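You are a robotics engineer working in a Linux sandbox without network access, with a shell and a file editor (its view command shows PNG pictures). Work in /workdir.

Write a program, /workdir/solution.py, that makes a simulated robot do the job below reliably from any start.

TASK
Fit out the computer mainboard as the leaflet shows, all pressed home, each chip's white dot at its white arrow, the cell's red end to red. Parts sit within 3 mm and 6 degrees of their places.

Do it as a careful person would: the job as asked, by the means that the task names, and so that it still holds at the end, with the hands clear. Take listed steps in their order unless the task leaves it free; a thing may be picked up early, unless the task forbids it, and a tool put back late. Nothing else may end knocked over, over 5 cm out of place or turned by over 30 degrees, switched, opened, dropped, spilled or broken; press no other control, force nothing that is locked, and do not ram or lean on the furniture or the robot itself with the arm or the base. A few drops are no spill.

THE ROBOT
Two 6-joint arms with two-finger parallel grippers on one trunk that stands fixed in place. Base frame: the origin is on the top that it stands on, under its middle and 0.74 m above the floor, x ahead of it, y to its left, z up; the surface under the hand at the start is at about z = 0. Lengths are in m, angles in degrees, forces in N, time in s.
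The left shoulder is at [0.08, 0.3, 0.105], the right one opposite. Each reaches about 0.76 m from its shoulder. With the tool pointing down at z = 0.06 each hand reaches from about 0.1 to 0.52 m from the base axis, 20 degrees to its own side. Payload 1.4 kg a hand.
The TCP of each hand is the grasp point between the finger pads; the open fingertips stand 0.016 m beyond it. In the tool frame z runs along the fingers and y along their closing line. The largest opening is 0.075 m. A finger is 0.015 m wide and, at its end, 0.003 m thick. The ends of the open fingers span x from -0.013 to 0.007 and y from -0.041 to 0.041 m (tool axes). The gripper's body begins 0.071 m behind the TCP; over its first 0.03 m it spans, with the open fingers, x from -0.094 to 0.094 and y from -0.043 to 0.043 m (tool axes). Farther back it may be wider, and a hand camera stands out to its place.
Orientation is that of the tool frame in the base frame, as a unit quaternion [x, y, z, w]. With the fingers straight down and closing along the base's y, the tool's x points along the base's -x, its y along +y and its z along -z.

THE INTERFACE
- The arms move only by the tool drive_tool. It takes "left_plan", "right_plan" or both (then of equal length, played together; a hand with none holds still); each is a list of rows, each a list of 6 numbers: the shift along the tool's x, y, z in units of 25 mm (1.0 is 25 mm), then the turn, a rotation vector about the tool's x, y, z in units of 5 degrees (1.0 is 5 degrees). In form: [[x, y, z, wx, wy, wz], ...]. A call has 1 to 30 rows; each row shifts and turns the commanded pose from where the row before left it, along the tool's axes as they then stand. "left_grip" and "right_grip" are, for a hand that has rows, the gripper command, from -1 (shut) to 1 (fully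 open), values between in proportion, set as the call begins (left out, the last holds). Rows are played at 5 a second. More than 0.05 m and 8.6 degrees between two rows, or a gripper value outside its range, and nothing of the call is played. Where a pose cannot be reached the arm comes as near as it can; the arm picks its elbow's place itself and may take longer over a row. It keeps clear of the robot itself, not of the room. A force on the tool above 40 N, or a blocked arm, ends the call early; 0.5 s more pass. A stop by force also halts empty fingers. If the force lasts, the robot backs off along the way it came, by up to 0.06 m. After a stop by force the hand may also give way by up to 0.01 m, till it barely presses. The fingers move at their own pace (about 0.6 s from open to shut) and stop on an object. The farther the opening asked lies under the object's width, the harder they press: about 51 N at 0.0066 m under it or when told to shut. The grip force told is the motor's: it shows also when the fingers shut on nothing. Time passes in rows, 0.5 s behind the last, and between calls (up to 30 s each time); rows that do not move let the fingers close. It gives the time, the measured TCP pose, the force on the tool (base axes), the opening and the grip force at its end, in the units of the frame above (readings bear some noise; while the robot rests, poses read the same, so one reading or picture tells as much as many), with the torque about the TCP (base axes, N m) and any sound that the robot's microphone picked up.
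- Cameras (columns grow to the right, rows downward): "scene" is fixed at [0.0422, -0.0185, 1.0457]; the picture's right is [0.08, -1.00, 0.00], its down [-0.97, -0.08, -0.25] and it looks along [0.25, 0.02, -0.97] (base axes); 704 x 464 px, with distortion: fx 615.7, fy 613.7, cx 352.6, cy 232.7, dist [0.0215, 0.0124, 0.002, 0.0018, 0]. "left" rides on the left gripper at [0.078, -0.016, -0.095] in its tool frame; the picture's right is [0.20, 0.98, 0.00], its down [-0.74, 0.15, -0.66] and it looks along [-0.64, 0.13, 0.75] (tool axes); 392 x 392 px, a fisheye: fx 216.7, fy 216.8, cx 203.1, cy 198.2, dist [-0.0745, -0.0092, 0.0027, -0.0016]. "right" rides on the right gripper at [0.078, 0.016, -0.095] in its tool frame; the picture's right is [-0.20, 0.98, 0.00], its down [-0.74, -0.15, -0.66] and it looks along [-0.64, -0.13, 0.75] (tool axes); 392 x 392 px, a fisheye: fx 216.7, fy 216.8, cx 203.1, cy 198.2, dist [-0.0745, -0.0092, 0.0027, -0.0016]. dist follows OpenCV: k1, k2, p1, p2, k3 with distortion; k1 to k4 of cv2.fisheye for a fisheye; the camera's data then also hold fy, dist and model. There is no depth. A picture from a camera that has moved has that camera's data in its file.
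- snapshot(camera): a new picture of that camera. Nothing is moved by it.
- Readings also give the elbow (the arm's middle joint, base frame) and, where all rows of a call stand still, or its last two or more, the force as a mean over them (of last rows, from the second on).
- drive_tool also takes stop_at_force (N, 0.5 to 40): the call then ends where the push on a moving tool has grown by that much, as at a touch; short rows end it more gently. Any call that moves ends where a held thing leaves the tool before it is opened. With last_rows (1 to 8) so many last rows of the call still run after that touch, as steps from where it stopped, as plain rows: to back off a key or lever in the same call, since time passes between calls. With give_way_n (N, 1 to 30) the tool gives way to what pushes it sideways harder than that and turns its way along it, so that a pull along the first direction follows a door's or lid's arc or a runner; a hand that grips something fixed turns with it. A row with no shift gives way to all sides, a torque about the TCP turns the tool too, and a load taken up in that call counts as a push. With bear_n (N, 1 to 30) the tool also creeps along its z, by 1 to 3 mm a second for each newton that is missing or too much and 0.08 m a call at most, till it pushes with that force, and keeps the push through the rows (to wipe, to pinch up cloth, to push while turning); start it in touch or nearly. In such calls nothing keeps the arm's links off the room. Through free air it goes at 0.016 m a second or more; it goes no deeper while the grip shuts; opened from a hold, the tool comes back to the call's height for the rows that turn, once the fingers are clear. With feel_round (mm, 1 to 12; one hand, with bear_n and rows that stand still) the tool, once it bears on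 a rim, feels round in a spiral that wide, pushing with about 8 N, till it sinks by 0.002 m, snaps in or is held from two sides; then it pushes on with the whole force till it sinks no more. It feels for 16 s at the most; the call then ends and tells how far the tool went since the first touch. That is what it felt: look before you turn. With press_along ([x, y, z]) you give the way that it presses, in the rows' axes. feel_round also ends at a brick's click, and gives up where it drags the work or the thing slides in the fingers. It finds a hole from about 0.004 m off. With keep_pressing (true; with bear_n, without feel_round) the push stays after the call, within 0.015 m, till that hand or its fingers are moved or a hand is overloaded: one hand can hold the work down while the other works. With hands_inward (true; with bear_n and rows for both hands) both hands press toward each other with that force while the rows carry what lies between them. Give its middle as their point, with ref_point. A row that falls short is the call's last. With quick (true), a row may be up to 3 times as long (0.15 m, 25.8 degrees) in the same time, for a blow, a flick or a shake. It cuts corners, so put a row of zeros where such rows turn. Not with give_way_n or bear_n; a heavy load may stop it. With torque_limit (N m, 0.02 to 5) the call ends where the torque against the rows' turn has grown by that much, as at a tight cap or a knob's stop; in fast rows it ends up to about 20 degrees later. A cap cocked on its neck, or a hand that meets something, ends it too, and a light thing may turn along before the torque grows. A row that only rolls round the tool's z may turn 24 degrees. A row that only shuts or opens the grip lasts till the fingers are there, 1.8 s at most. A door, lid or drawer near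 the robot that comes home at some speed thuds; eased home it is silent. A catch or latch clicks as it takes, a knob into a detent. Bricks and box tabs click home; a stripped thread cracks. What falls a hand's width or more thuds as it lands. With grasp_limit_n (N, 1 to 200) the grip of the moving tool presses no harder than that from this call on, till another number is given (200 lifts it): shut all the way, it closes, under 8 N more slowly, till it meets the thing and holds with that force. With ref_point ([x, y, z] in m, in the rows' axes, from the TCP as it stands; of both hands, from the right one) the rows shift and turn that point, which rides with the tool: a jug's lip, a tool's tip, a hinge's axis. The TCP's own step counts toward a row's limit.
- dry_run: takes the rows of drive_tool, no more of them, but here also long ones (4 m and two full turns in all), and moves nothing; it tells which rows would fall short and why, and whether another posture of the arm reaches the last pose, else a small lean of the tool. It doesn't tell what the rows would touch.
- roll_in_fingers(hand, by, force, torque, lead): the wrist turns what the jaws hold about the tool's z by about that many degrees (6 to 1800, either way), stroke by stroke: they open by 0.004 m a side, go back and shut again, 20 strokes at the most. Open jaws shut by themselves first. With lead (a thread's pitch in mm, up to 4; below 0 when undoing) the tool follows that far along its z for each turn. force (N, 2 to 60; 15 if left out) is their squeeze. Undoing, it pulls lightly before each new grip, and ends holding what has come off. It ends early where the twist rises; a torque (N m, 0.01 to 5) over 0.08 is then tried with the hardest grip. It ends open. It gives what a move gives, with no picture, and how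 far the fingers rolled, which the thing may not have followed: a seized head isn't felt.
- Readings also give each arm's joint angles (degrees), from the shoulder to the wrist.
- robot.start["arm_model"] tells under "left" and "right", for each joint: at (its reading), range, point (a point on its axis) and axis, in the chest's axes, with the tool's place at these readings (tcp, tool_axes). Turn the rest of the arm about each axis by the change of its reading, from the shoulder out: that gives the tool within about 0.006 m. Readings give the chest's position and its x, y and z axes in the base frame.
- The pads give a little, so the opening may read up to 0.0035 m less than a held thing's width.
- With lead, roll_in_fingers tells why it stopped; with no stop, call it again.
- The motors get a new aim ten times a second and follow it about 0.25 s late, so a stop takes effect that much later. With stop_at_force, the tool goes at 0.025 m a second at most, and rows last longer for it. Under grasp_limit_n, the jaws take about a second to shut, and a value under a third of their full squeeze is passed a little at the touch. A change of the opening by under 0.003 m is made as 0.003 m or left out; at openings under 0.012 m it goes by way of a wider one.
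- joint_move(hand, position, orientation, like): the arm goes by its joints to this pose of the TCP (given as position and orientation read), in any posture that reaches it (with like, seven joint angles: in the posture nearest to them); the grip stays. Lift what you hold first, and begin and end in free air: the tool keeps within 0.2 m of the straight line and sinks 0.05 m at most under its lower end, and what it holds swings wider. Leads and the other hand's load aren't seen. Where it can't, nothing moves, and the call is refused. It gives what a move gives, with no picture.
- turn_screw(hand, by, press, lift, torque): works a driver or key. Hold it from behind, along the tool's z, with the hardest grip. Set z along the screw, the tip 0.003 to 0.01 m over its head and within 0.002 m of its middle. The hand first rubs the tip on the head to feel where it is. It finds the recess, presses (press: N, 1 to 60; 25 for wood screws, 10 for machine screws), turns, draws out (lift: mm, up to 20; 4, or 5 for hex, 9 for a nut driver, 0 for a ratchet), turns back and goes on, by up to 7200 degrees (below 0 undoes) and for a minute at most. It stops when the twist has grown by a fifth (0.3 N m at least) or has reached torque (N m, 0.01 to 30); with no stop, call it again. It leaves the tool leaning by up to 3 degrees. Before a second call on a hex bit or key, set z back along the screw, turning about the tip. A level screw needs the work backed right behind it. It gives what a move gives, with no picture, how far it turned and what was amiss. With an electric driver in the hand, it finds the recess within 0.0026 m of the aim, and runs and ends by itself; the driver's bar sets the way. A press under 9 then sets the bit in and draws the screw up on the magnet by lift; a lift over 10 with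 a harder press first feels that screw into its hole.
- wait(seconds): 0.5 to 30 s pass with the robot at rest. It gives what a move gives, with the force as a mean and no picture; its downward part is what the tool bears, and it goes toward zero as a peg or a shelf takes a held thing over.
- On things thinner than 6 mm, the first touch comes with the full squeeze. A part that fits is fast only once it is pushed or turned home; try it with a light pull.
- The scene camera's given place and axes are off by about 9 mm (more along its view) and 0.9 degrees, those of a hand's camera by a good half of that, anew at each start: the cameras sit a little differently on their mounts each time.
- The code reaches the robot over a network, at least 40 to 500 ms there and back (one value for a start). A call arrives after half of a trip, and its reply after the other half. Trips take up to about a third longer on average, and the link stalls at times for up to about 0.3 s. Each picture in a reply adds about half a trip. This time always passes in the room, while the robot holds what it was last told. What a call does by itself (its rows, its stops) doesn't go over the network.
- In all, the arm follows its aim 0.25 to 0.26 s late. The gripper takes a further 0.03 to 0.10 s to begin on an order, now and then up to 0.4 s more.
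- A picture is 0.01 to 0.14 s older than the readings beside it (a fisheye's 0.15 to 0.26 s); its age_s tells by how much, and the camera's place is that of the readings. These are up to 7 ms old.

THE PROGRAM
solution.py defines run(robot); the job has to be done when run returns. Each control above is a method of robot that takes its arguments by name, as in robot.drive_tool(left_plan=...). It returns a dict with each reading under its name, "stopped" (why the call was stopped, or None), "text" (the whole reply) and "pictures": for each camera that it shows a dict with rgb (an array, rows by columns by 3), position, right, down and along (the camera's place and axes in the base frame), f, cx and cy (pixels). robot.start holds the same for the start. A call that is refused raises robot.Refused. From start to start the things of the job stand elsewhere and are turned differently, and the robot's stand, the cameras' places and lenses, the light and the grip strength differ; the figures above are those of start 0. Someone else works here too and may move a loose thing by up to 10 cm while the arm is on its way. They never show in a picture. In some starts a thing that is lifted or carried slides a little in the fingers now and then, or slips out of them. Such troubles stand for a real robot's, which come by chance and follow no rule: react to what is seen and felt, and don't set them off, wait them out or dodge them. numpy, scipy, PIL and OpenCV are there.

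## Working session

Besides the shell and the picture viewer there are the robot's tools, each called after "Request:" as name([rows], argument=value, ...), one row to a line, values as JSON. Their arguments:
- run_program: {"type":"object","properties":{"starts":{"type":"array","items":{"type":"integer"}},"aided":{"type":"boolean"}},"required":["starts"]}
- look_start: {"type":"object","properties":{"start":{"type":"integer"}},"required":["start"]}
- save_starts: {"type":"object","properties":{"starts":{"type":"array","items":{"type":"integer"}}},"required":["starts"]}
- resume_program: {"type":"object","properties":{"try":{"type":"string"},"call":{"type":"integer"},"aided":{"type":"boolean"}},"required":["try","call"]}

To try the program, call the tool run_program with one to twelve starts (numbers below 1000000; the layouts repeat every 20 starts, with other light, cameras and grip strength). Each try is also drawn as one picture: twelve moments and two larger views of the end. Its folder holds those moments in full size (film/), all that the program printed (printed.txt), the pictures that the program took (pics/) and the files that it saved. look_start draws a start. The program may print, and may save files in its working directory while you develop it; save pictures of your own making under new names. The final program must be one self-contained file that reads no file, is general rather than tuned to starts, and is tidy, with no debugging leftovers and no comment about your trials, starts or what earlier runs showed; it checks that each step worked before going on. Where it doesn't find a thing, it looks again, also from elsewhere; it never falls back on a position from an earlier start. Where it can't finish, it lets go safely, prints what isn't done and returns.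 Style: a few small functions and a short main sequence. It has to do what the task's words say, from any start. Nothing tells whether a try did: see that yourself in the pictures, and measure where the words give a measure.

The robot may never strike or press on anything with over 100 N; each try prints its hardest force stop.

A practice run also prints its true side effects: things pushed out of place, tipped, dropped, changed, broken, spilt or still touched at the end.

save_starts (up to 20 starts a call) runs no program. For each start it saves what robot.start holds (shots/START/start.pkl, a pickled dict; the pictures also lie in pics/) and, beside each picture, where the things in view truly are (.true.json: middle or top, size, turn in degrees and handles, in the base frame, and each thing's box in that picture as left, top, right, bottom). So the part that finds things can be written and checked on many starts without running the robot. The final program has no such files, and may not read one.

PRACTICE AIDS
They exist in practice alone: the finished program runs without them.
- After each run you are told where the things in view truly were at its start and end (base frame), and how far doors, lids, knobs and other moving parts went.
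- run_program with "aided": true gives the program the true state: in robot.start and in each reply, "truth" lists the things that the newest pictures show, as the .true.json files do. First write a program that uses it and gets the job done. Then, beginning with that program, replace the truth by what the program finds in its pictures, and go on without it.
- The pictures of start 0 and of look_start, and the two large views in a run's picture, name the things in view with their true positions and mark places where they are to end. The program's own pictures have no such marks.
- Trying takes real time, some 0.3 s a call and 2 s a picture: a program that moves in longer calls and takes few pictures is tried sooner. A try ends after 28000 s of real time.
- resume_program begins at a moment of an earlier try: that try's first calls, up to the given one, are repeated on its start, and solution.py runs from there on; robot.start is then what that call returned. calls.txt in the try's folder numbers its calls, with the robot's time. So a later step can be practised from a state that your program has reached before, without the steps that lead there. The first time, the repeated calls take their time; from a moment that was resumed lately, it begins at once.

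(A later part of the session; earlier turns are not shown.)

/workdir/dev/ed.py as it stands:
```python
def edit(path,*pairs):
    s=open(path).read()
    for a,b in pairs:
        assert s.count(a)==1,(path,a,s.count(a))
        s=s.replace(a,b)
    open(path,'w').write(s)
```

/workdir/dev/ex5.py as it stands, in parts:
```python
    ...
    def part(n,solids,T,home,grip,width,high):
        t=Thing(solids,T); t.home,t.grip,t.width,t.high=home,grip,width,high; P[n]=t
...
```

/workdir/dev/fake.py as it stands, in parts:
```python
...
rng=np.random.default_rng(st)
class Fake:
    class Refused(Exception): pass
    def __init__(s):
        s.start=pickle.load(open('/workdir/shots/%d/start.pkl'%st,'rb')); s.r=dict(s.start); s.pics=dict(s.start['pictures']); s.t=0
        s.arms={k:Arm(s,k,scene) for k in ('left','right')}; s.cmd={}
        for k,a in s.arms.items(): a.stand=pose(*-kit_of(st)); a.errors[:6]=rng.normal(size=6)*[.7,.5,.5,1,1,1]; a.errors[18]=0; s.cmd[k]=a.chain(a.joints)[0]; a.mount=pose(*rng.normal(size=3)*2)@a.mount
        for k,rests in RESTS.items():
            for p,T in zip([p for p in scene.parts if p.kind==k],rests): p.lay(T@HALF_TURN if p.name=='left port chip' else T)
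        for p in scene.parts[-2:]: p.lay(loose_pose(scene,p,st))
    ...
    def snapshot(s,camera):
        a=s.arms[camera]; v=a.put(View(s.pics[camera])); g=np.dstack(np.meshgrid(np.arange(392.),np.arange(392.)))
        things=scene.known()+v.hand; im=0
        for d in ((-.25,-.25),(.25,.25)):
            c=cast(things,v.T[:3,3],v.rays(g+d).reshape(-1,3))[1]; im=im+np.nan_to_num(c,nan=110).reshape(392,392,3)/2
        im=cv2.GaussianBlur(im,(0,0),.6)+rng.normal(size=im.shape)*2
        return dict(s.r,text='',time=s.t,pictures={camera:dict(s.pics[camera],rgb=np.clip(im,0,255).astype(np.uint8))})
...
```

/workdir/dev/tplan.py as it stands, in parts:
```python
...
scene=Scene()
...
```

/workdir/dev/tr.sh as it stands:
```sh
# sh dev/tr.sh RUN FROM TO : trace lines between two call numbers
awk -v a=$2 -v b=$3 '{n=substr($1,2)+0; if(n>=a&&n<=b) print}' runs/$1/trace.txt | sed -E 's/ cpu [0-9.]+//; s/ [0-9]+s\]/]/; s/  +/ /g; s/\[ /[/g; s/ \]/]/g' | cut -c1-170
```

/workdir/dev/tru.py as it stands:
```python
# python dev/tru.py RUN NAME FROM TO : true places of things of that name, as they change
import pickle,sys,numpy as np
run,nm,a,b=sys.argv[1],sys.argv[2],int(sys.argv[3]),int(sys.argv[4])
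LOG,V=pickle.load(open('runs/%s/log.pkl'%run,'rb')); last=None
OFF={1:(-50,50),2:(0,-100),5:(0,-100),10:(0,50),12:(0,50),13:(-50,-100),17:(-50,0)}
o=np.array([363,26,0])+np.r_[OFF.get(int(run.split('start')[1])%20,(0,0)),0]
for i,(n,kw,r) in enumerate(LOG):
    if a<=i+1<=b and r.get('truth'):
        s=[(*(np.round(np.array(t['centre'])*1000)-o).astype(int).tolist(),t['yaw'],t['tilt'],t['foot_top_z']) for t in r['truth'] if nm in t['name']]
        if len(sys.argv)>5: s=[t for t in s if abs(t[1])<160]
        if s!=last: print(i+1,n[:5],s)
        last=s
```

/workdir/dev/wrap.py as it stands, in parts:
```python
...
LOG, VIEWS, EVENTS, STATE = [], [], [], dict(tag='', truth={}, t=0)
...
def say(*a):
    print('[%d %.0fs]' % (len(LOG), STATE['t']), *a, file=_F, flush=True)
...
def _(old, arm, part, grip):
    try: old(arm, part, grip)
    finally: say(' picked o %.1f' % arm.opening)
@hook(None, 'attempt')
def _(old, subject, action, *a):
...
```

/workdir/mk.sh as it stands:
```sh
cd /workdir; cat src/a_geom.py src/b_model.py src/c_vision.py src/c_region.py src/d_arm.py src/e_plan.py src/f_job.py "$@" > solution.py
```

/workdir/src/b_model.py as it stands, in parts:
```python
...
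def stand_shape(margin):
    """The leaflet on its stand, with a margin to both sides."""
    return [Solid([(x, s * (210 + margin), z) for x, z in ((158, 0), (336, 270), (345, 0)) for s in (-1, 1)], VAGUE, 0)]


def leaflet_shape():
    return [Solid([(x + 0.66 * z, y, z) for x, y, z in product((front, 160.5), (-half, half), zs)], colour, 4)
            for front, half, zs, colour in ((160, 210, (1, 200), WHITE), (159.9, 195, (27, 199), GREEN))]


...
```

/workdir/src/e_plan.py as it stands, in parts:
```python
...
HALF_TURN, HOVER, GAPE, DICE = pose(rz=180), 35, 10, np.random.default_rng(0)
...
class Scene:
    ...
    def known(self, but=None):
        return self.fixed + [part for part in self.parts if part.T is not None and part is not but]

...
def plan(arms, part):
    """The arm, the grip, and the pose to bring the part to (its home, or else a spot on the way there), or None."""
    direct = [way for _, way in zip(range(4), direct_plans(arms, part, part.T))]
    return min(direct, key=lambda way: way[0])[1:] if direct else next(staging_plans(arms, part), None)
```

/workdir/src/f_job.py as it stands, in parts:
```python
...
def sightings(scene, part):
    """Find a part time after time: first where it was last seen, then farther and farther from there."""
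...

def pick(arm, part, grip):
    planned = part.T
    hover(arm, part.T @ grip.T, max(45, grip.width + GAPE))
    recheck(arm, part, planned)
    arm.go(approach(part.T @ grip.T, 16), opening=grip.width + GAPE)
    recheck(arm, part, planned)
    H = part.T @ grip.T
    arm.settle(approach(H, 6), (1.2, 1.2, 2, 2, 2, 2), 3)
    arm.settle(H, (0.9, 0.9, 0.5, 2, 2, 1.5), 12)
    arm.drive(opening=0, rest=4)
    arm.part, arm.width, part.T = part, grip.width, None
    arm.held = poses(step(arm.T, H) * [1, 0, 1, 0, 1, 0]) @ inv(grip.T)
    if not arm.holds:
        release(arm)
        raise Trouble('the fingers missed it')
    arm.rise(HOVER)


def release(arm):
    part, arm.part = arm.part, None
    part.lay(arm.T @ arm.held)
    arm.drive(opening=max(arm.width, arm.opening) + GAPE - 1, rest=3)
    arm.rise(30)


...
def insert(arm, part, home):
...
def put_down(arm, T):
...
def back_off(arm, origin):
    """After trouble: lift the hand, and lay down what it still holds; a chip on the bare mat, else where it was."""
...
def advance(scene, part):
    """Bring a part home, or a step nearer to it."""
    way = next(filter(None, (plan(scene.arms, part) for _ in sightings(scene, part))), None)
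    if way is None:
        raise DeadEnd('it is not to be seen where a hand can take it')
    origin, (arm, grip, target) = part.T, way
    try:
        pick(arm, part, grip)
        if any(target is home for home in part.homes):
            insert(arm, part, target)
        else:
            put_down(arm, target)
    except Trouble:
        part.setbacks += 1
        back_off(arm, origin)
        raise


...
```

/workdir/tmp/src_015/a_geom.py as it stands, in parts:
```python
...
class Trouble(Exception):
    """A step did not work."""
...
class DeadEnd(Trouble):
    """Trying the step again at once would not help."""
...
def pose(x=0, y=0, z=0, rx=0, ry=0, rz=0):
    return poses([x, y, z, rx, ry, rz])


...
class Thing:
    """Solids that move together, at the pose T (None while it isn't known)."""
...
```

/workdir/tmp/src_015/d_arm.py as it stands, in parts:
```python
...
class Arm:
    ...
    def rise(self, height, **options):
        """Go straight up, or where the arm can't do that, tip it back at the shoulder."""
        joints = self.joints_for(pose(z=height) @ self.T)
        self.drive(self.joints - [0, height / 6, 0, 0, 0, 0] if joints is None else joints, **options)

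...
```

```bash
cd /workdir && cat > tmp/e1.py <<'E'
exec(open('dev/ed.py').read())
edit('src/f_job.py',
('''    """Bring a part home, or a step nearer to it."""
    way = next(filter(None, (plan(scene.arms, part) for _ in sightings(scene, part))), None)
    if way is None:
        raise DeadEnd('it is not to be seen where a hand can take it')
    origin, (arm, grip, target) = part.T, way
    try:
        pick(arm, part, grip)
        if any(target is home for home in part.homes):
            insert(arm, part, target)
        else:
            put_down(arm, target)
    except Trouble:
        part.setbacks += 1
        back_off(arm, origin)
        raise
''','''    """Bring a part home, or a step nearer to it. Where no hand gets hold of what is seen, look on."""
    for arm, grip, target in filter(None, (plan(scene.arms, part) for _ in sightings(scene, part))):
        origin, going_home = part.T, any(target is home for home in part.homes)
        try:
            if pick(arm, part, grip):
                return insert(arm, part, target) if going_home else put_down(arm, target)
            part.setbacks += 1
        except Trouble:
            part.setbacks += 1
            back_off(arm, origin)
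            raise
    raise DeadEnd('it is not to be seen where a hand can take it')
'''),
('''def pick(arm, part, grip):
''','''def pick(arm, part, grip):
    """Grip a part and lift it; tells whether the fingers have met it."""
'''),
('''        release(arm)
        raise Trouble('the fingers missed it')
    arm.rise(HOVER)
''','''        release(arm)
        return False
    arm.rise(HOVER)
    return True
'''))
edit('dev/wrap.py',
('''    try: old(arm, part, grip)
    finally: say(' picked o %.1f' % arm.opening)
''','''    try:
        r = old(arm, part, grip)
        if not r: say('TROUBLE missed'); print(part.name, 'missed', len(LOG))
        return r
    finally: say(' picked o %.1f' % arm.opening)
'''))
edit('dev/fake.py',
('''        things=scene.known()+v.hand; im=0
''','''        things=[t for t in scene.known() if t is not scene.fixed[-1] or 'decoy' in TROUBLE]+[Thing(leaflet_shape(),pose())]+v.hand; im=0
'''),
('''class Fake:''','''scene.fixed[-1]=Thing(stand_shape(40 if 'decoy' in TROUBLE else 0),pose(10))
class Fake:'''))
E
python tmp/e1.py; sh mk.sh dev/wrap.py && export OMP_NUM_THREADS=1 && ( (python dev/fake.py 5 decoy 2>&1 | grep -v collision | tail -8 | cut -c1-200) & (python dev/fake.py 1 slip move 2>&1 | tail -22 | cut -c1-120); wait)
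```

```text
FAKE collision 503 right [34.22  3.94 13.13] -7.5016335994146575
FAKE collision 503 right [33.06  2.16  9.88] -7.906205214718389
FAKE collision 503 right [31.88  0.36  6.66] -7.945147503259241
FAKE collision 503 right [30.68 -1.46  3.47] -8.20626843116934
FAKE collision 503 right [29.47 -3.3   0.31] -8.454000698634053
FAKE collision 503 right [28.25 -5.15 -2.82] -10.395277558807027
FAKE collision 503 right [27.01 -7.03 -5.92] -12.610757150840296
FAKE collision 503 right [25.76 -8.92 -8.98] -13.734552684518448
FAKE collision 503 right [25.76 -8.92 -8.98] -13.734552684518448
FAKE collision 503 right [25.76 -8.92 -8.98] -13.734552684518448
FAKE collision 504 right [25.76 -8.92 -8.98] -13.734552684518448
FAKE collision 504 right [25.76 -8.92 -8.98] -13.734552684518448
FAKE collision 505 right [25.76 -8.92 -8.98] -13.734552684518448
FAKE collision 505 right [25.76 -8.92 -8.98] -13.734552684518448
FAKE collision 505 right [25.76 -8.92 -8.98] -13.734552684518448
FAKE collision 506 right [25.74 -8.94 21.02] -7.085493245199803
FAKE collision 506 right [25.74 -8.94 21.02] -7.085493245199803
FAKE collision 506 right [25.74 -8.94 21.02] -7.085493245199803
FAKE collision 508 right [28.67 -5.17 51.97] -5.161864564004119
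All parts are fitted.
calls 509 looks 116 time 591 cpu 142 dry 65
FAKE not home: []
heat sink missed 763
heat sink no plan 786
heat sink missed 818
heat sink no plan 851
heat sink missed 875
All parts are fitted.
calls 942 looks 286 time 1221 cpu 406 dry 104
FAKE not home: []
```

```bash
cd /workdir && awk -F'[][ ]' '$2>=470 && $2<=509' tmp/fake1/trace.txt | cut -c1-170 | tail -32; grep -c TROUBLE tmp/fake1/trace.txt; grep TROUBLE tmp/fake1/trace.txt
```

```text
[487 560s]   measured q 0.69 1.00/667 (178.1 -286.1 9.2 yaw 136 tilt 2)
[487 560s]   measured q 0.67 1.00/732 (178.3 -286.3 9.2 yaw 136 tilt 1)
[487 560s]   measured q 0.76 0.71/151 (177.4 -286.5 10.0 yaw 135 tilt 90)
[487 560s]   measured q 0.70 0.63/187 (174.9 -289.7 13.6 yaw 135 tilt 179)
[487 560s]   measured q 0.72 0.66/145 (177.8 -287.0 9.9 yaw 136 tilt 90)
[487 560s]   measured q 0.68 1.00/738 (178.2 -286.3 9.2 yaw 136 tilt 1)
[487 560s]   measured q 0.68 1.00/736 (178.3 -286.2 9.2 yaw 136 tilt 1)
[487 560s]   measured q 0.53 0.68/658 (174.4 -290.3 9.3 yaw 136 tilt 1)
[487 560s]  inspect True 0.68/658 (178.2 -286.3 9.2 yaw 136 tilt 1)
[487 560s] PLAN heat sink right from (178.4 -286.3 18.2 yaw 136 tilt 1) to (48.0 30.0 51.0 yaw 180 tilt 0) w 19 slant 20/20 yaw 90 tip -9.8 cpu 1.0
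[489 563s]   look 111 r [ 176. -290.   59.] corr [ 0.1 -0.1  0.  -0.   0.  -0. ] fit 1.00  cpu 0.4
[489 563s]   recheck [-0.01 -0.    0.   -0.   -0.   -0.08] ['1.00/389', '0.69/303'] q [0.76]
[491 564s]   look 112 r [ 175. -290.   40.] corr [-0.  0. -0.  0. -0. -0.] fit 1.00  cpu 0.4
[491 564s]   recheck [-0.06 -0.04  0.01 -0.   -0.    0.01] ['1.00/389', '0.42/170'] q [0.82]
[492 565s]   settle n=1 [ 0.   -0.01  0.   -0.    0.   -0.  ]
[493 566s]   settle n=1 [ 0.   -0.01  0.    0.   -0.   -0.  ]
[495 569s]  picked o 18.1
[498 574s]   look 113 r [48. 26. 71.] corr [-0.1  0.1  0.  -0.   0.   0.1] fit 0.99  cpu 0.5
[498 574s]   in hand [-0.02  0.   -0.03  0.02 -0.04  0.01] ['1.00/335', '1.00/334'] o 18.1
[499 575s]   settle n=1 [-0.01  0.   -0.    0.   -0.    0.  ]
[500 575s]   look 114 r [48. 25. 65.] corr [ 0. -0. -0. -0.  0. -0.] fit 0.99  cpu 0.5
[500 575s]   in hand [-0.05  0.01 -0.03  0.   -0.06 -0.01] ['1.00/338', '1.00/337'] o 18.1
[501 576s]   settle n=1 [ 0.   -0.01 -0.    0.   -0.   -0.  ]
[502 577s]   set_on True n=2 [-0. -0.  1.  0. -0. -0.]
[503 580s]    TEXT heard: snap
[503 580s]    press [-0. -0.  1.  0. -0. -0.] F [-0.1  0.  -0.4] o 18.1
[504 583s]    press [-23.03 -35.48 -66.91 -11.51   7.47  -0.19] F [-0.1  0.  -0.4] o 18.1
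[505 584s]    press [-23.03 -35.48 -66.91 -11.51   7.47  -0.19] F [-0.1  0.  -0.4] o 18.1
[508 586s]   look 115 r [26. -9. 20.] corr [ 0.   0.   0.1  0.  -0.  -0. ] fit 1.00  cpu 0.5
[508 586s]   quality heat sink [0.26]
[508 586s] ===== parking
[508 586s] ===== parking
1
[382 399s] TROUBLE no plan (177.2 -295.0 1.7 yaw -46 tilt 2)
```

Request:
run_program(starts=[65,62,41,51,55,72,79,67,68,63,77,49], aided=true)

```text
start 65: the program ran to its end; ended at 947 s after 675 calls; force stops 0; side effects: none; picture: runs/016_start65/film.png
truly, at the start (base frame, m): processor chip middle [0.393, 0.158, 0.024], turned -90.0 degrees; video chip middle [0.323, 0.246, 0.024], turned -90.0 degrees; clock crystal middle [0.253, 0.246, 0.024], turned -90.0 degrees; red-spot program chip middle [0.323, 0.158, 0.024], turned -90.0 degrees; blue-spot program chip middle [0.393, 0.246, 0.024], turned -90.0 degrees; sound chip middle [0.463, 0.158, 0.024], turned -90.0 degrees; port chip middle [0.463, 0.246, 0.024], turned -90.0 degrees; port chip middle [0.253, 0.158, 0.024], turned 90.0 degrees; clock cell middle [0.477, -0.309, 0.027], turned -90.0 degrees; ceramic fuse middle [0.482, -0.394, 0.026], turned -90.0 degrees; modulator can middle [0.358, -0.438, 0.023], turned 118.0 degrees; memory module middle [0.243, -0.329, 0.024], turned -90.0 degrees; memory module middle [0.282, -0.329, 0.024], turned -90.0 degrees; memory module middle [0.321, -0.329, 0.024], turned -90.0 degrees; memory module middle [0.36, -0.329, 0.024], turned -90.0 degrees; heat sink middle [0.187, -0.409, 0.01], turned -74.0 degrees
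truly, at the end (base frame, m): processor chip middle [0.411, 0.034, 0.033], turned -90.0 degrees; video chip middle [0.411, -0.044, 0.033], turned -90.0 degrees; clock crystal middle [0.411, -0.104, 0.033], turned -90.0 degrees; red-spot program chip middle [0.363, 0.042, 0.033], turned -90.0 degrees; blue-spot program chip middle [0.363, -0.018, 0.033], turned -90.0 degrees; sound chip middle [0.363, -0.078, 0.033], turned -90.0 degrees; port chip middle [0.315, 0.034, 0.033], turned -90.0 degrees; port chip middle [0.315, -0.044, 0.033], turned -90.0 degrees; clock cell middle [0.415, -0.142, 0.038], turned -90.0 degrees; ceramic fuse middle [0.313, -0.097, 0.038], turned -90.0 degrees; modulator can middle [0.421, -0.193, 0.041], turned -90.0 degrees; memory module middle [0.362, -0.169, 0.039], turned -90.0 degrees; memory module middle [0.34, -0.169, 0.039], turned -90.0 degrees; memory module middle [0.318, -0.168, 0.039], turned -90.0 degrees; memory module middle [0.296, -0.169, 0.039], turned -90.0 degrees; heat sink middle [0.411, -0.044, 0.043], turned -90.0 degrees
video chip top press 116
sound chip: the left arm was stopped (out of reach) [264]
All parts are fitted.
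calls 675 looks 124 time 947 cpu 92 dry 50

start 62: the program ran to its end; ended at 1305 s after 880 calls; force stops 0; side effects: none; picture: runs/016_start62/film.png
truly, at the start (base frame, m): processor chip middle [0.393, 0.158, 0.024], turned -90.0 degrees; video chip middle [0.323, 0.246, 0.024], turned -90.0 degrees; clock crystal middle [0.253, 0.246, 0.024], turned -90.0 degrees; red-spot program chip middle [0.323, 0.158, 0.024], turned -90.0 degrees; blue-spot program chip middle [0.393, 0.246, 0.024], turned -90.0 degrees; sound chip middle [0.463, 0.158, 0.024], turned -90.0 degrees; port chip middle [0.463, 0.246, 0.024], turned -90.0 degrees; port chip middle [0.253, 0.158, 0.024], turned 90.0 degrees; clock cell middle [0.477, -0.309, 0.027], turned -90.0 degrees; modulator can middle [0.291, -0.436, 0.023], turned -39.0 degrees; memory module middle [0.243, -0.329, 0.024], turned -90.0 degrees; memory module middle [0.282, -0.329, 0.024], turned -90.0 degrees; memory module middle [0.321, -0.329, 0.024], turned -90.0 degrees; memory module middle [0.36, -0.329, 0.024], turned -90.0 degrees; heat sink middle [0.395, -0.457, 0.016], turned -93.0 degrees; monitor plug middle [0.351, 0.403, 0.006], turned -90.0 degrees
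truly, at the end (base frame, m): processor chip middle [0.411, 0.034, 0.033], turned -90.0 degrees; video chip middle [0.411, -0.044, 0.033], turned -90.0 degrees; clock crystal middle [0.411, -0.104, 0.033], turned -90.0 degrees; red-spot program chip middle [0.363, 0.042, 0.033], turned -90.0 degrees; blue-spot program chip middle [0.363, -0.018, 0.033], turned -90.0 degrees; sound chip middle [0.363, -0.078, 0.033], turned -90.0 degrees; port chip middle [0.315, 0.034, 0.035], turned -90.0 degrees; port chip middle [0.315, -0.044, 0.033], turned -90.0 degrees; clock cell middle [0.415, -0.142, 0.038], turned -90.0 degrees; ceramic fuse middle [0.313, -0.097, 0.038], turned -90.0 degrees; modulator can middle [0.421, -0.193, 0.041], turned -90.0 degrees; memory module middle [0.362, -0.169, 0.039], turned -90.0 degrees; memory module middle [0.34, -0.169, 0.039], turned -90.0 degrees; memory module middle [0.318, -0.169, 0.039], turned -90.0 degrees; memory module middle [0.296, -0.169, 0.039], turned -90.0 degrees; heat sink middle [0.411, -0.044, 0.043], turned -90.0 degrees
clock crystal top press 145
sound chip top press 289
left port chip: it slipped out of the fingers [380]
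left port chip: it is not to be seen where a hand can take it [497]
cell top press 706
left port chip no plan 877
left port chip: it is not to be seen where a hand can take it [879]
Not fitted: left port chip
calls 880 looks 180 time 1305 cpu 136 dry 73

start 41: the program ran to its end; ended at 824 s after 609 calls; force stops 0; side effects: none; picture: runs/016_start41/film.png
truly, at the start (base frame, m): processor chip middle [0.343, 0.308, 0.024], turned -90.0 degrees; video chip middle [0.273, 0.396, 0.024], turned -90.0 degrees; clock crystal middle [0.203, 0.396, 0.024], turned -90.0 degrees; red-spot program chip middle [0.273, 0.308, 0.024], turned -90.0 degrees; blue-spot program chip middle [0.343, 0.396, 0.024], turned -90.0 degrees; sound chip middle [0.413, 0.308, 0.024], turned -90.0 degrees; port chip middle [0.413, 0.396, 0.024], turned -90.0 degrees; port chip middle [0.203, 0.308, 0.024], turned 90.0 degrees; clock cell middle [0.427, -0.159, 0.027], turned -90.0 degrees; ceramic fuse middle [0.432, -0.244, 0.026], turned -90.0 degrees; modulator can middle [0.343, -0.265, 0.027], turned -15.0 degrees; memory module middle [0.193, -0.179, 0.024], turned -90.0 degrees; memory module middle [0.232, -0.179, 0.024], turned -90.0 degrees; memory module middle [0.271, -0.179, 0.024], turned -90.0 degrees; memory module middle [0.31, -0.179, 0.024], turned -90.0 degrees; heat sink middle [0.479, -0.191, 0.016], turned 160.0 degrees
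truly, at the end (base frame, m): processor chip middle [0.361, 0.184, 0.033], turned -90.0 degrees; video chip middle [0.361, 0.106, 0.033], turned -90.0 degrees; clock crystal middle [0.361, 0.046, 0.033], turned -90.0 degrees; red-spot program chip middle [0.313, 0.192, 0.033], turned -89.0 degrees; blue-spot program chip middle [0.313, 0.132, 0.033], turned -90.0 degrees; sound chip middle [0.313, 0.072, 0.033], turned -90.0 degrees; port chip middle [0.265, 0.106, 0.033], turned -90.0 degrees; port chip middle [0.265, 0.184, 0.033], turned -89.0 degrees; clock cell middle [0.365, 0.008, 0.038], turned -90.0 degrees; ceramic fuse middle [0.263, 0.053, 0.038], turned -90.0 degrees; modulator can middle [0.371, -0.043, 0.041], turned -90.0 degrees; memory module middle [0.312, -0.019, 0.039], turned -90.0 degrees; memory module middle [0.268, -0.019, 0.039], turned -90.0 degrees; memory module middle [0.29, -0.019, 0.039], turned -90.0 degrees; memory module middle [0.246, -0.019, 0.039], turned -90.0 degrees; heat sink middle [0.361, 0.106, 0.043], turned -90.0 degrees
All parts are fitted.
calls 609 looks 107 time 824 cpu 67 dry 69

start 51: the program ran to its end; ended at 990 s after 707 calls; force stops 0; side effects: none; picture: runs/016_start51/film.png
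truly, at the start (base frame, m): processor chip middle [0.393, 0.258, 0.024], turned -90.0 degrees; video chip middle [0.323, 0.346, 0.024], turned -90.0 degrees; clock crystal middle [0.253, 0.346, 0.024], turned -90.0 degrees; red-spot program chip middle [0.323, 0.258, 0.024], turned -90.0 degrees; blue-spot program chip middle [0.393, 0.346, 0.024], turned -90.0 degrees; sound chip middle [0.463, 0.258, 0.024], turned -90.0 degrees; port chip middle [0.463, 0.346, 0.024], turned -90.0 degrees; port chip middle [0.253, 0.258, 0.024], turned 90.0 degrees; clock cell middle [0.477, -0.209, 0.027], turned -90.0 degrees; ceramic fuse middle [0.482, -0.294, 0.026], turned -90.0 degrees; modulator can middle [0.528, -0.253, 0.017], turned 157.0 degrees; memory module middle [0.243, -0.229, 0.024], turned -90.0 degrees; memory module middle [0.282, -0.229, 0.024], turned -90.0 degrees; memory module middle [0.321, -0.229, 0.024], turned -90.0 degrees; memory module middle [0.36, -0.229, 0.024], turned -90.0 degrees; heat sink middle [0.33, -0.318, 0.023], turned 46.0 degrees
truly, at the end (base frame, m): processor chip middle [0.411, 0.134, 0.033], turned -90.0 degrees; video chip middle [0.411, 0.056, 0.033], turned -90.0 degrees; clock crystal middle [0.41, -0.004, 0.033], turned -90.0 degrees; red-spot program chip middle [0.363, 0.142, 0.033], turned -90.0 degrees; blue-spot program chip middle [0.363, 0.082, 0.033], turned -90.0 degrees; sound chip middle [0.362, 0.022, 0.033], turned -90.0 degrees; port chip middle [0.315, 0.134, 0.033], turned -90.0 degrees; port chip middle [0.315, 0.056, 0.033], turned -90.0 degrees; clock cell middle [0.414, -0.042, 0.038], turned -90.0 degrees; ceramic fuse middle [0.312, 0.003, 0.038], turned -90.0 degrees; modulator can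 middle [0.42, -0.093, 0.041], turned -90.0 degrees; memory module middle [0.361, -0.069, 0.039], turned -90.0 degrees; memory module middle [0.339, -0.068, 0.039], turned -90.0 degrees; memory module middle [0.317, -0.069, 0.039], turned -90.0 degrees; memory module middle [0.295, -0.068, 0.039], turned -90.0 degrees; heat sink middle [0.411, 0.056, 0.043], turned 89.0 degrees
All parts are fitted.
calls 707 looks 120 time 990 cpu 95 dry 44

start 55: the program ran to its end; ended at 905 s after 542 calls; force stops 0; side effects: none; picture: runs/016_start55/film.png
truly, at the start (base frame, m): processor chip middle [0.393, 0.258, 0.024], turned -90.0 degrees; video chip middle [0.323, 0.346, 0.024], turned -90.0 degrees; clock crystal middle [0.253, 0.346, 0.024], turned -90.0 degrees; red-spot program chip middle [0.323, 0.258, 0.024], turned -90.0 degrees; blue-spot program chip middle [0.393, 0.346, 0.024], turned -90.0 degrees; sound chip middle [0.463, 0.258, 0.024], turned -90.0 degrees; port chip middle [0.463, 0.346, 0.024], turned -90.0 degrees; port chip middle [0.253, 0.258, 0.024], turned 90.0 degrees; clock cell middle [0.477, -0.209, 0.027], turned -90.0 degrees; ceramic fuse middle [0.482, -0.294, 0.026], turned -90.0 degrees; modulator can middle [0.337, -0.373, 0.009], turned 116.0 degrees; memory module middle [0.243, -0.229, 0.024], turned -90.0 degrees; memory module middle [0.282, -0.229, 0.024], turned -90.0 degrees; memory module middle [0.321, -0.229, 0.024], turned -90.0 degrees; memory module middle [0.36, -0.229, 0.024], turned -90.0 degrees; heat sink middle [0.532, -0.248, 0.009], turned -102.0 degrees
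truly, at the end (base frame, m): processor chip middle [0.411, 0.134, 0.033], turned -90.0 degrees; video chip middle [0.411, 0.056, 0.033], turned -90.0 degrees; clock crystal middle [0.411, -0.004, 0.033], turned -90.0 degrees; red-spot program chip middle [0.363, 0.142, 0.033], turned -90.0 degrees; blue-spot program chip middle [0.363, 0.082, 0.033], turned -90.0 degrees; sound chip middle [0.363, 0.022, 0.033], turned -90.0 degrees; port chip middle [0.315, 0.134, 0.033], turned -89.0 degrees; port chip middle [0.315, 0.056, 0.033], turned -90.0 degrees; clock cell middle [0.415, -0.042, 0.039], turned -90.0 degrees; ceramic fuse middle [0.313, 0.003, 0.038], turned -90.0 degrees; modulator can middle [0.421, -0.093, 0.041], turned -90.0 degrees; memory module middle [0.34, -0.069, 0.039], turned -90.0 degrees; memory module middle [0.362, -0.069, 0.039], turned -90.0 degrees; memory module middle [0.318, -0.069, 0.039], turned -90.0 degrees; memory module middle [0.296, -0.069, 0.039], turned -90.0 degrees; heat sink middle [0.411, 0.056, 0.043], turned -89.0 degrees
All parts are fitted.
calls 542 looks 99 time 905 cpu 70 dry 50

start 72: the program ran to its end; ended at 925 s after 606 calls; force stops 0; side effects: none; picture: runs/016_start72/film.png
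truly, at the start (base frame, m): processor chip middle [0.393, 0.308, 0.024], turned -90.0 degrees; video chip middle [0.323, 0.396, 0.024], turned -90.0 degrees; clock crystal middle [0.253, 0.396, 0.024], turned -90.0 degrees; red-spot program chip middle [0.323, 0.308, 0.024], turned -90.0 degrees; blue-spot program chip middle [0.393, 0.396, 0.024], turned -90.0 degrees; sound chip middle [0.463, 0.308, 0.024], turned -90.0 degrees; port chip middle [0.463, 0.396, 0.024], turned -90.0 degrees; port chip middle [0.253, 0.308, 0.024], turned 90.0 degrees; clock cell middle [0.477, -0.159, 0.027], turned -90.0 degrees; ceramic fuse middle [0.482, -0.244, 0.026], turned -90.0 degrees; modulator can middle [0.188, -0.053, 0.009], turned -166.0 degrees; memory module middle [0.243, -0.179, 0.024], turned -90.0 degrees; memory module middle [0.282, -0.179, 0.024], turned -90.0 degrees; memory module middle [0.321, -0.179, 0.024], turned -90.0 degrees; memory module middle [0.36, -0.179, 0.024], turned -90.0 degrees; heat sink middle [0.358, -0.303, 0.017], turned 47.0 degrees
truly, at the end (base frame, m): processor chip middle [0.411, 0.184, 0.033], turned -90.0 degrees; video chip middle [0.411, 0.106, 0.033], turned -90.0 degrees; clock crystal middle [0.411, 0.046, 0.033], turned -90.0 degrees; red-spot program chip middle [0.363, 0.192, 0.033], turned -90.0 degrees; blue-spot program chip middle [0.363, 0.132, 0.033], turned -90.0 degrees; sound chip middle [0.363, 0.072, 0.033], turned -90.0 degrees; port chip middle [0.315, 0.106, 0.033], turned -90.0 degrees; port chip middle [0.315, 0.184, 0.033], turned -90.0 degrees; clock cell middle [0.415, 0.008, 0.038], turned -90.0 degrees; ceramic fuse middle [0.313, 0.053, 0.038], turned -90.0 degrees; modulator can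 middle [0.421, -0.043, 0.041], turned -90.0 degrees; memory module middle [0.34, -0.019, 0.039], turned -90.0 degrees; memory module middle [0.362, -0.019, 0.039], turned -90.0 degrees; memory module middle [0.318, -0.019, 0.039], turned -90.0 degrees; memory module middle [0.296, -0.019, 0.039], turned -90.0 degrees; heat sink middle [0.411, 0.106, 0.043], turned 90.0 degrees
cell top press 515
All parts are fitted.
calls 606 looks 104 time 924 cpu 69 dry 52

start 79: the program ran to its end; ended at 948 s after 631 calls; force stops 0; side effects: none; picture: runs/016_start79/film.png
truly, at the start (base frame, m): processor chip middle [0.393, 0.258, 0.024], turned -90.0 degrees; video chip middle [0.323, 0.346, 0.024], turned -90.0 degrees; clock crystal middle [0.253, 0.346, 0.024], turned -90.0 degrees; red-spot program chip middle [0.323, 0.258, 0.024], turned -90.0 degrees; blue-spot program chip middle [0.393, 0.346, 0.024], turned -90.0 degrees; sound chip middle [0.463, 0.258, 0.024], turned -90.0 degrees; port chip middle [0.463, 0.346, 0.024], turned -90.0 degrees; port chip middle [0.253, 0.258, 0.024], turned 90.0 degrees; clock cell middle [0.477, -0.209, 0.027], turned -90.0 degrees; ceramic fuse middle [0.482, -0.294, 0.026], turned -90.0 degrees; modulator can middle [0.364, -0.347, 0.021], turned -129.0 degrees; memory module middle [0.243, -0.229, 0.024], turned -90.0 degrees; memory module middle [0.282, -0.229, 0.024], turned -90.0 degrees; memory module middle [0.321, -0.229, 0.024], turned -90.0 degrees; memory module middle [0.36, -0.229, 0.024], turned -90.0 degrees; heat sink middle [0.458, -0.364, 0.016], turned 57.0 degrees
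truly, at the end (base frame, m): processor chip middle [0.411, 0.134, 0.033], turned -90.0 degrees; video chip middle [0.411, 0.056, 0.033], turned -90.0 degrees; clock crystal middle [0.411, -0.004, 0.033], turned -90.0 degrees; red-spot program chip middle [0.363, 0.142, 0.033], turned -90.0 degrees; blue-spot program chip middle [0.363, 0.082, 0.033], turned -90.0 degrees; sound chip middle [0.363, 0.022, 0.033], turned -90.0 degrees; port chip middle [0.315, 0.134, 0.033], turned -90.0 degrees; port chip middle [0.315, 0.056, 0.033], turned -90.0 degrees; clock cell middle [0.415, -0.042, 0.039], turned -90.0 degrees; ceramic fuse middle [0.313, 0.003, 0.038], turned -90.0 degrees; modulator can middle [0.421, -0.093, 0.041], turned -90.0 degrees; memory module middle [0.362, -0.069, 0.039], turned -90.0 degrees; memory module middle [0.318, -0.069, 0.039], turned -90.0 degrees; memory module middle [0.34, -0.069, 0.039], turned -90.0 degrees; memory module middle [0.296, -0.069, 0.039], turned -90.0 degrees; heat sink middle [0.411, 0.056, 0.043], turned -90.0 degrees
clock crystal top press 145
All parts are fitted.
calls 631 looks 110 time 948 cpu 72 dry 46

start 67: the program ran to its end; ended at 1502 s after 826 calls; force stops 0; side effects: none; picture: runs/016_start67/film.png
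truly, at the start (base frame, m): processor chip middle [0.393, 0.258, 0.024], turned -90.0 degrees; video chip middle [0.323, 0.346, 0.024], turned -90.0 degrees; clock crystal middle [0.253, 0.346, 0.024], turned -90.0 degrees; red-spot program chip middle [0.323, 0.258, 0.024], turned -90.0 degrees; blue-spot program chip middle [0.393, 0.346, 0.024], turned -90.0 degrees; sound chip middle [0.463, 0.258, 0.024], turned -90.0 degrees; port chip middle [0.463, 0.346, 0.024], turned -90.0 degrees; port chip middle [0.253, 0.258, 0.024], turned 90.0 degrees; clock cell middle [0.477, -0.209, 0.027], turned -90.0 degrees; ceramic fuse middle [0.482, -0.294, 0.026], turned -90.0 degrees; modulator can middle [0.263, -0.321, 0.023], turned 101.0 degrees; memory module middle [0.243, -0.229, 0.024], turned -90.0 degrees; memory module middle [0.282, -0.229, 0.024], turned -90.0 degrees; memory module middle [0.321, -0.229, 0.024], turned -90.0 degrees; memory module middle [0.36, -0.229, 0.024], turned -90.0 degrees; heat sink middle [0.525, -0.296, 0.01], turned 84.0 degrees
truly, at the end (base frame, m): processor chip middle [0.411, 0.134, 0.033], turned -90.0 degrees; video chip middle [0.411, 0.056, 0.033], turned -90.0 degrees; clock crystal middle [0.411, -0.004, 0.033], turned -91.0 degrees; red-spot program chip middle [0.363, 0.142, 0.033], turned -90.0 degrees; blue-spot program chip middle [0.363, 0.082, 0.033], turned -90.0 degrees; sound chip middle [0.363, 0.022, 0.033], turned -91.0 degrees; port chip middle [0.315, 0.134, 0.033], turned -90.0 degrees; port chip middle [0.315, 0.056, 0.033], turned -90.0 degrees; clock cell middle [0.415, -0.042, 0.038], turned -90.0 degrees; ceramic fuse middle [0.313, 0.003, 0.038], turned -90.0 degrees; modulator can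 middle [0.421, -0.093, 0.041], turned -90.0 degrees; memory module middle [0.34, -0.069, 0.039], turned -90.0 degrees; memory module middle [0.362, -0.069, 0.039], turned -90.0 degrees; memory module middle [0.318, -0.068, 0.04], turned -90.0 degrees; memory module middle [0.296, -0.069, 0.039], turned -90.0 degrees; heat sink middle [0.411, 0.056, 0.043], turned -90.0 degrees
left port chip: it lies otherwise than it seemed [299]
fuse top press 609
cell top press 657
All parts are fitted.
calls 826 looks 141 time 1501 cpu 87 dry 64

start 68: the program ran to its end; ended at 1143 s after 713 calls; force stops 0; side effects: none; picture: runs/016_start68/film.png
truly, at the start (base frame, m): processor chip middle [0.393, 0.258, 0.024], turned -90.0 degrees; video chip middle [0.323, 0.346, 0.024], turned -90.0 degrees; clock crystal middle [0.253, 0.346, 0.024], turned -90.0 degrees; red-spot program chip middle [0.323, 0.258, 0.024], turned -90.0 degrees; blue-spot program chip middle [0.393, 0.346, 0.024], turned -90.0 degrees; sound chip middle [0.463, 0.258, 0.024], turned -90.0 degrees; port chip middle [0.463, 0.346, 0.024], turned -90.0 degrees; port chip middle [0.253, 0.258, 0.024], turned 90.0 degrees; clock cell middle [0.477, -0.209, 0.027], turned -90.0 degrees; ceramic fuse middle [0.482, -0.294, 0.026], turned -90.0 degrees; modulator can middle [0.404, -0.275, 0.027], turned -81.0 degrees; memory module middle [0.243, -0.229, 0.024], turned -90.0 degrees; memory module middle [0.282, -0.229, 0.024], turned -90.0 degrees; memory module middle [0.321, -0.229, 0.024], turned -90.0 degrees; memory module middle [0.36, -0.229, 0.024], turned -90.0 degrees; heat sink middle [0.282, -0.36, 0.01], turned 10.0 degrees
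truly, at the end (base frame, m): processor chip middle [0.411, 0.134, 0.033], turned -90.0 degrees; clock crystal middle [0.411, -0.004, 0.033], turned -90.0 degrees; blue-spot program chip middle [0.363, 0.082, 0.033], turned -90.0 degrees; sound chip middle [0.363, 0.022, 0.033], turned -91.0 degrees; port chip middle [0.315, 0.134, 0.033], turned -90.0 degrees; port chip middle [0.315, 0.056, 0.033], turned -90.0 degrees; clock cell middle [0.415, -0.042, 0.039], turned -90.0 degrees; ceramic fuse middle [0.313, 0.003, 0.038], turned -90.0 degrees; modulator can middle [0.421, -0.093, 0.041], turned -90.0 degrees; memory module middle [0.34, -0.069, 0.039], turned -90.0 degrees; memory module middle [0.362, -0.069, 0.039], turned -90.0 degrees; memory module middle [0.318, -0.069, 0.039], turned -90.0 degrees; memory module middle [0.296, -0.069, 0.039], turned -90.0 degrees; heat sink middle [0.411, 0.056, 0.043], turned 90.0 degrees; monitor plug middle [0.351, 0.503, 0.006], turned -90.0 degrees; monitor plug middle [0.351, 0.545, 0.006], turned -90.0 degrees
clock crystal top press 148
All parts are fitted.
calls 713 looks 116 time 1143 cpu 82 dry 52

start 63: the program ran to its end; ended at 1052 s after 703 calls; force stops 0; side effects: none; picture: runs/016_start63/film.png
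truly, at the start (base frame, m): processor chip middle [0.393, 0.258, 0.024], turned -90.0 degrees; video chip middle [0.323, 0.346, 0.024], turned -90.0 degrees; clock crystal middle [0.253, 0.346, 0.024], turned -90.0 degrees; red-spot program chip middle [0.323, 0.258, 0.024], turned -90.0 degrees; blue-spot program chip middle [0.393, 0.346, 0.024], turned -90.0 degrees; sound chip middle [0.463, 0.258, 0.024], turned -90.0 degrees; port chip middle [0.463, 0.346, 0.024], turned -90.0 degrees; port chip middle [0.253, 0.258, 0.024], turned 90.0 degrees; clock cell middle [0.477, -0.209, 0.027], turned -90.0 degrees; ceramic fuse middle [0.482, -0.294, 0.026], turned -90.0 degrees; modulator can middle [0.451, -0.401, 0.012], turned -131.0 degrees; memory module middle [0.243, -0.229, 0.024], turned -90.0 degrees; memory module middle [0.282, -0.229, 0.024], turned -90.0 degrees; memory module middle [0.321, -0.229, 0.024], turned -90.0 degrees; memory module middle [0.36, -0.229, 0.024], turned -90.0 degrees; heat sink middle [0.263, -0.325, 0.021], turned -105.0 degrees
truly, at the end (base frame, m): processor chip middle [0.411, 0.134, 0.033], turned -90.0 degrees; video chip middle [0.411, 0.056, 0.033], turned -90.0 degrees; clock crystal middle [0.411, -0.004, 0.033], turned -90.0 degrees; red-spot program chip middle [0.363, 0.142, 0.033], turned -90.0 degrees; blue-spot program chip middle [0.363, 0.082, 0.033], turned -90.0 degrees; sound chip middle [0.363, 0.022, 0.033], turned -90.0 degrees; port chip middle [0.315, 0.134, 0.033], turned -90.0 degrees; port chip middle [0.315, 0.056, 0.033], turned -90.0 degrees; clock cell middle [0.415, -0.042, 0.039], turned -90.0 degrees; ceramic fuse middle [0.313, 0.003, 0.038], turned -90.0 degrees; modulator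 can middle [0.421, -0.093, 0.041], turned -91.0 degrees; memory module middle [0.34, -0.069, 0.039], turned -90.0 degrees; memory module middle [0.362, -0.069, 0.039], turned -90.0 degrees; memory module middle [0.318, -0.069, 0.039], turned -90.0 degrees; memory module middle [0.296, -0.069, 0.039], turned -90.0 degrees; heat sink middle [0.411, 0.056, 0.043], turned 90.0 degrees
video chip top press 110
clock crystal top press 164
All parts are fitted.
calls 703 looks 116 time 1052 cpu 83 dry 55

start 77: the program ran to its end; ended at 908 s after 666 calls; force stops 0; side effects: none; picture: runs/016_start77/film.png
truly, at the start (base frame, m): processor chip middle [0.343, 0.258, 0.024], turned -90.0 degrees; video chip middle [0.273, 0.346, 0.024], turned -90.0 degrees; clock crystal middle [0.203, 0.346, 0.024], turned -90.0 degrees; red-spot program chip middle [0.273, 0.258, 0.024], turned -90.0 degrees; blue-spot program chip middle [0.343, 0.346, 0.024], turned -90.0 degrees; sound chip middle [0.413, 0.258, 0.024], turned -90.0 degrees; port chip middle [0.413, 0.346, 0.024], turned -90.0 degrees; clock cell middle [0.427, -0.209, 0.027], turned -90.0 degrees; ceramic fuse middle [0.432, -0.294, 0.026], turned -90.0 degrees; modulator can middle [0.352, -0.363, 0.018], turned 2.0 degrees; memory module middle [0.193, -0.229, 0.024], turned -90.0 degrees; memory module middle [0.232, -0.229, 0.024], turned -90.0 degrees; memory module middle [0.271, -0.229, 0.024], turned -90.0 degrees; memory module middle [0.31, -0.229, 0.024], turned -90.0 degrees; heat sink middle [0.368, -0.209, 0.023], turned -90.0 degrees; monitor plug middle [0.301, 0.503, 0.006], turned -90.0 degrees
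truly, at the end (base frame, m): processor chip middle [0.361, 0.134, 0.033], turned -90.0 degrees; clock crystal middle [0.361, -0.004, 0.033], turned -90.0 degrees; red-spot program chip middle [0.313, 0.142, 0.033], turned -90.0 degrees; blue-spot program chip middle [0.313, 0.082, 0.033], turned -90.0 degrees; sound chip middle [0.313, 0.022, 0.033], turned -90.0 degrees; port chip middle [0.265, 0.134, 0.033], turned -90.0 degrees; port chip middle [0.265, 0.056, 0.033], turned -90.0 degrees; clock cell middle [0.365, -0.042, 0.039], turned -90.0 degrees; ceramic fuse middle [0.263, 0.003, 0.038], turned -90.0 degrees; modulator can middle [0.371, -0.093, 0.041], turned -90.0 degrees; memory module middle [0.29, -0.069, 0.039], turned -90.0 degrees; memory module middle [0.312, -0.069, 0.039], turned -90.0 degrees; memory module middle [0.268, -0.069, 0.039], turned -90.0 degrees; memory module middle [0.246, -0.069, 0.039], turned -90.0 degrees; heat sink middle [0.361, 0.056, 0.043], turned -90.0 degrees; monitor plug middle [0.301, 0.503, 0.006], turned -90.0 degrees
All parts are fitted.
calls 666 looks 112 time 908 cpu 85 dry 81

start 49: the program ran to its end; ended at 1094 s after 708 calls; force stops 0; side effects: none; picture: runs/016_start49/film.png
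truly, at the start (base frame, m): processor chip middle [0.393, 0.258, 0.024], turned -90.0 degrees; video chip middle [0.323, 0.346, 0.024], turned -90.0 degrees; clock crystal middle [0.253, 0.346, 0.024], turned -90.0 degrees; red-spot program chip middle [0.323, 0.258, 0.024], turned -90.0 degrees; blue-spot program chip middle [0.393, 0.346, 0.024], turned -90.0 degrees; sound chip middle [0.463, 0.258, 0.024], turned -90.0 degrees; port chip middle [0.463, 0.346, 0.024], turned -90.0 degrees; port chip middle [0.253, 0.258, 0.024], turned 90.0 degrees; clock cell middle [0.477, -0.209, 0.027], turned -90.0 degrees; ceramic fuse middle [0.482, -0.294, 0.026], turned -90.0 degrees; modulator can middle [0.402, -0.254, 0.023], turned -6.0 degrees; memory module middle [0.243, -0.229, 0.024], turned -90.0 degrees; memory module middle [0.282, -0.229, 0.024], turned -90.0 degrees; memory module middle [0.321, -0.229, 0.024], turned -90.0 degrees; memory module middle [0.36, -0.229, 0.024], turned -90.0 degrees; heat sink middle [0.219, -0.06, 0.02], turned 24.0 degrees
truly, at the end (base frame, m): processor chip middle [0.411, 0.134, 0.033], turned -90.0 degrees; clock crystal middle [0.411, -0.004, 0.033], turned -90.0 degrees; red-spot program chip middle [0.363, 0.142, 0.033], turned -91.0 degrees; blue-spot program chip middle [0.363, 0.082, 0.033], turned -90.0 degrees; sound chip middle [0.363, 0.022, 0.033], turned -90.0 degrees; port chip middle [0.315, 0.134, 0.033], turned -90.0 degrees; port chip middle [0.315, 0.056, 0.033], turned -90.0 degrees; clock cell middle [0.415, -0.042, 0.039], turned -90.0 degrees; ceramic fuse middle [0.313, 0.003, 0.038], turned -90.0 degrees; modulator can middle [0.421, -0.093, 0.041], turned -90.0 degrees; memory module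 middle [0.34, -0.069, 0.039], turned -90.0 degrees; memory module middle [0.362, -0.069, 0.039], turned -90.0 degrees; memory module middle [0.318, -0.069, 0.039], turned -90.0 degrees; memory module middle [0.296, -0.069, 0.039], turned -90.0 degrees; heat sink middle [0.411, 0.056, 0.043], turned -90.0 degrees; computer mainboard middle [0.363, 0.026, 0.027], turned -90.0 degrees
processor top press 75
clock crystal top press 172
system chip top press 219
sound chip top press 297
right port chip top press 350
left port chip top press 393
All parts are fitted.
calls 708 looks 116 time 1094 cpu 69 dry 41
```

```bash
cd /workdir && sh dev/tr.sh 016_start62 362 402 | cut -c1-150 | head -64; python dev/tru.py 016_start62 "port" 360 400 x | cut -c1-200 | head -20
```

```text
[365] settle n=12 [-0.39 1.34 1.08 0.56 -0.23 -0.01]
[367] picked o 13.7
[370] look 54 l [-51. 113. 61.] corr [-0. -0.8 0.4 0.1 -0.1 -0.1] fit 0.75 
[370] in hand [-0.04 0.4 -0.23 -0.02 0.03 0.2] ['0.77/20', '1.00/21'] o 13.7
[372] settle n=2 [0.03 -0.51 -0.87 0.08 -0.08 -0.03]
[373] look 55 l [-48. 109. 58.] corr [-0.1 0.6 -0.5 0. 0.2 0.1] fit 0.76 
[373] in hand [0.03 0.18 -0.08 -0.01 -0.06 0.06] ['0.94/20', '0.94/20'] o 13.7
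[378] settle n=5 [0.43 0.19 0.33 -0.13 0.07 -0.02]
[379] TEXT stopped in row 3 (left hand): the held thing left the tool; the commanded pose is now the measured one
[380] TROUBLE it slipped out of the fingers
[380] ===== left port chip
[382] look 56 l [-34. 108. 117.] corr [0.9 0.9 0.2 0. -0.3 0.] fit 0.76 
[382] lying left port chip (43.8 48.0 42.2 yaw 59 tilt 60) q 0.10
[384] look 57 l [-19. 126. 117.] corr [0.1 0.1 -0.1 -0. -0. 0.] fit 0.78 
[384] lying left port chip (48.0 230.0 45.0 yaw 41 tilt 81) q 0.00
[387] look 58 r [-18. 5. 121.] corr [-1. -0. 0.9 -0.2 0. 0.2] fit 0.76 
[387] lying left port chip (-55.8 24.9 56.3 yaw -16 tilt 107) q -0.02
[390] look 59 l [-152. 116. 120.] corr [-0.6 0.4 0.5 0.1 -0.2 0.2] fit 0.71 
[390] lying left port chip (-161.4 18.3 20.2 yaw 17 tilt 158) q 0.05
[392] look 60 l [-20. 243. 119.] corr [0.3 -0.1 -0.4 -0.1 0.1 -0.1] fit 0.73 
[392] lying left port chip (47.9 147.7 46.4 yaw -155 tilt 84) q 0.17
[394] look 61 l [72. 145. 117.] corr [-0.3 0.3 -0.1 0.1 0.1 0.] fit 0.73 
[394] lying left port chip (132.3 27.9 33.1 yaw -142 tilt 69) q 0.03
[397] look 62 r [-151. 9. 117.] corr [0.1 0.3 0.1 0.1 -0.1 -0.] fit 0.73 
[397] lying left port chip (-166.4 84.2 26.1 yaw 173 tilt 91) q 0.03
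[400] look 63 l [-148. 243. 119.] corr [-0.4 -0.1 -0.1 -0.1 -0.1 0.] fit 0.69 
[400] lying left port chip (-124.9 159.4 40.2 yaw -9 tilt 83) q 0.11
360 drive [(-48, 30, 33, -90.0, 0, [0.029, 0.037])]
368 drive [(-50, 111, 62, -90.0, 3, [0.057, 0.068]), (-48, 30, 33, -90.0, 0, [0.029, 0.037])]
369 drive [(-51, 113, 43, -90.0, 4, [0.037, 0.048]), (-48, 30, 33, -90.0, 0, [0.029, 0.037])]
371 drive [(-48, 109, 39, -90.0, 2, [0.034, 0.043]), (-48, 30, 33, -90.0, 0, [0.029, 0.037])]
372 drive [(-48, 108, 40, -89.0, 2, [0.036, 0.045]), (-48, 30, 33, -90.0, 0, [0.029, 0.037])]
374 drive [(-48, 108, 39, -89.0, 2, [0.034, 0.043]), (-48, 30, 33, -90.0, 0, [0.029, 0.037])]
375 drive [(-48, 109, 38, -89.0, 2, [0.033, 0.042]), (-48, 30, 33, -90.0, 0, [0.029, 0.037])]
377 drive [(-48, 109, 38, -89.0, 2, [0.034, 0.042]), (-48, 30, 33, -90.0, 0, [0.029, 0.037])]
378 drive [(-48, 108, 38, -89.0, 2, [0.034, 0.043]), (-48, 30, 33, -90.0, 0, [0.029, 0.037])]
379 drive [(-48, 108, 35, -90.0, 0, [0.031, 0.039]), (-48, 30, 33, -90.0, 0, [0.029, 0.037])]
```

```bash
cd /workdir && sh dev/tr.sh 016_start65 255 275 | cut -c1-230 | head -24
```

```text
[255] settle n=1 [0.17 -0.27 0.03 -0.18 0.15 -0.15]
[256] set_on True n=2 [0.07 -0.34 1.87 -0.1 -0.27 -0.21]
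[257] press [-0.66 -0.26 -0.66 0.07 0.05 -0.31] F [-1.7 2.6 7.] o 14.8
[258] press [-1.47 -0.59 -3.07 0.16 -0.02 -0.15] F [-2.2 3.4 14.7] o 14.8
[259] press [-1.67 0.09 -4.82 0.4 0.06 -0.15] F [-1.8 2.5 22.8] o 14.8
[260] press [-3.23 0.79 -10.6 0.9 0.37 -0.26] F [1.2 -1.4 28.5] o 14.8
[261] press [-0.85 -0.48 -0.22 -0. -0.85 -0.18] F [-2. 4. 5.] o 14.8
[262] look 46 l [-1. -1. 50.] corr [0.7 0.2 1.2 0. -0.2 0.] fit 0.79 
[262] in hand [0. 0.04 -0.03 0.01 -0.13 0.04] ['1.00/24', '1.00/24'] o 14.8
[263] TEXT left hand out of reach, approached as far as the arm can: row 1 (row 1: the arm can't take that pose from this posture; short by 0.0 m and 4.0 degrees)
[264] TROUBLE the left arm was stopped (out of reach)
[264] ===== sound chip
[267] look 47 r [14. -11. 102.] corr [1.7 -1.4 -0.1 -0.3 0. 0.1] fit 0.79 
[269] look 48 r [10. 2. 103.] corr [-0.6 -0.5 -0.1 -0. 0. -0.1] fit 0.72 
[271] look 49 r [-1. 5. 100.] corr [0.1 -0.6 -0.1 -0.1 0.1 0.1] fit 0.68 
[271] lying sound chip (0.5 -3.9 40.3 yaw 0 tilt 112) q -0.06
[271] measured q -0.09 0.91/66 (0.2 -4.4 36.0 yaw -0 tilt 1)
[271] measured q -0.08 0.19/1 (1.1 -3.9 40.3 yaw 0 tilt 112)
[271] measured q -0.08 0.88/68 (-0.5 -4.4 36.0 yaw -2 tilt 1)
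[271] measured q -0.10 0.45/3 (-1.3 -4.4 40.1 yaw 2 tilt 90)
[271] measured q -0.08 0.66/9 (-1.4 -4.8 36.3 yaw -7 tilt 178)
[271] measured q -0.13 0.25/5 (0.5 -4.7 40.2 yaw 6 tilt 90)
[271] measured q -0.08 0.91/69 (0.3 -4.4 35.8 yaw 0 tilt 0)
[271] measured q -0.10 0.98/69 (0.1 -4.5 36.1 yaw -0 tilt 1)
```

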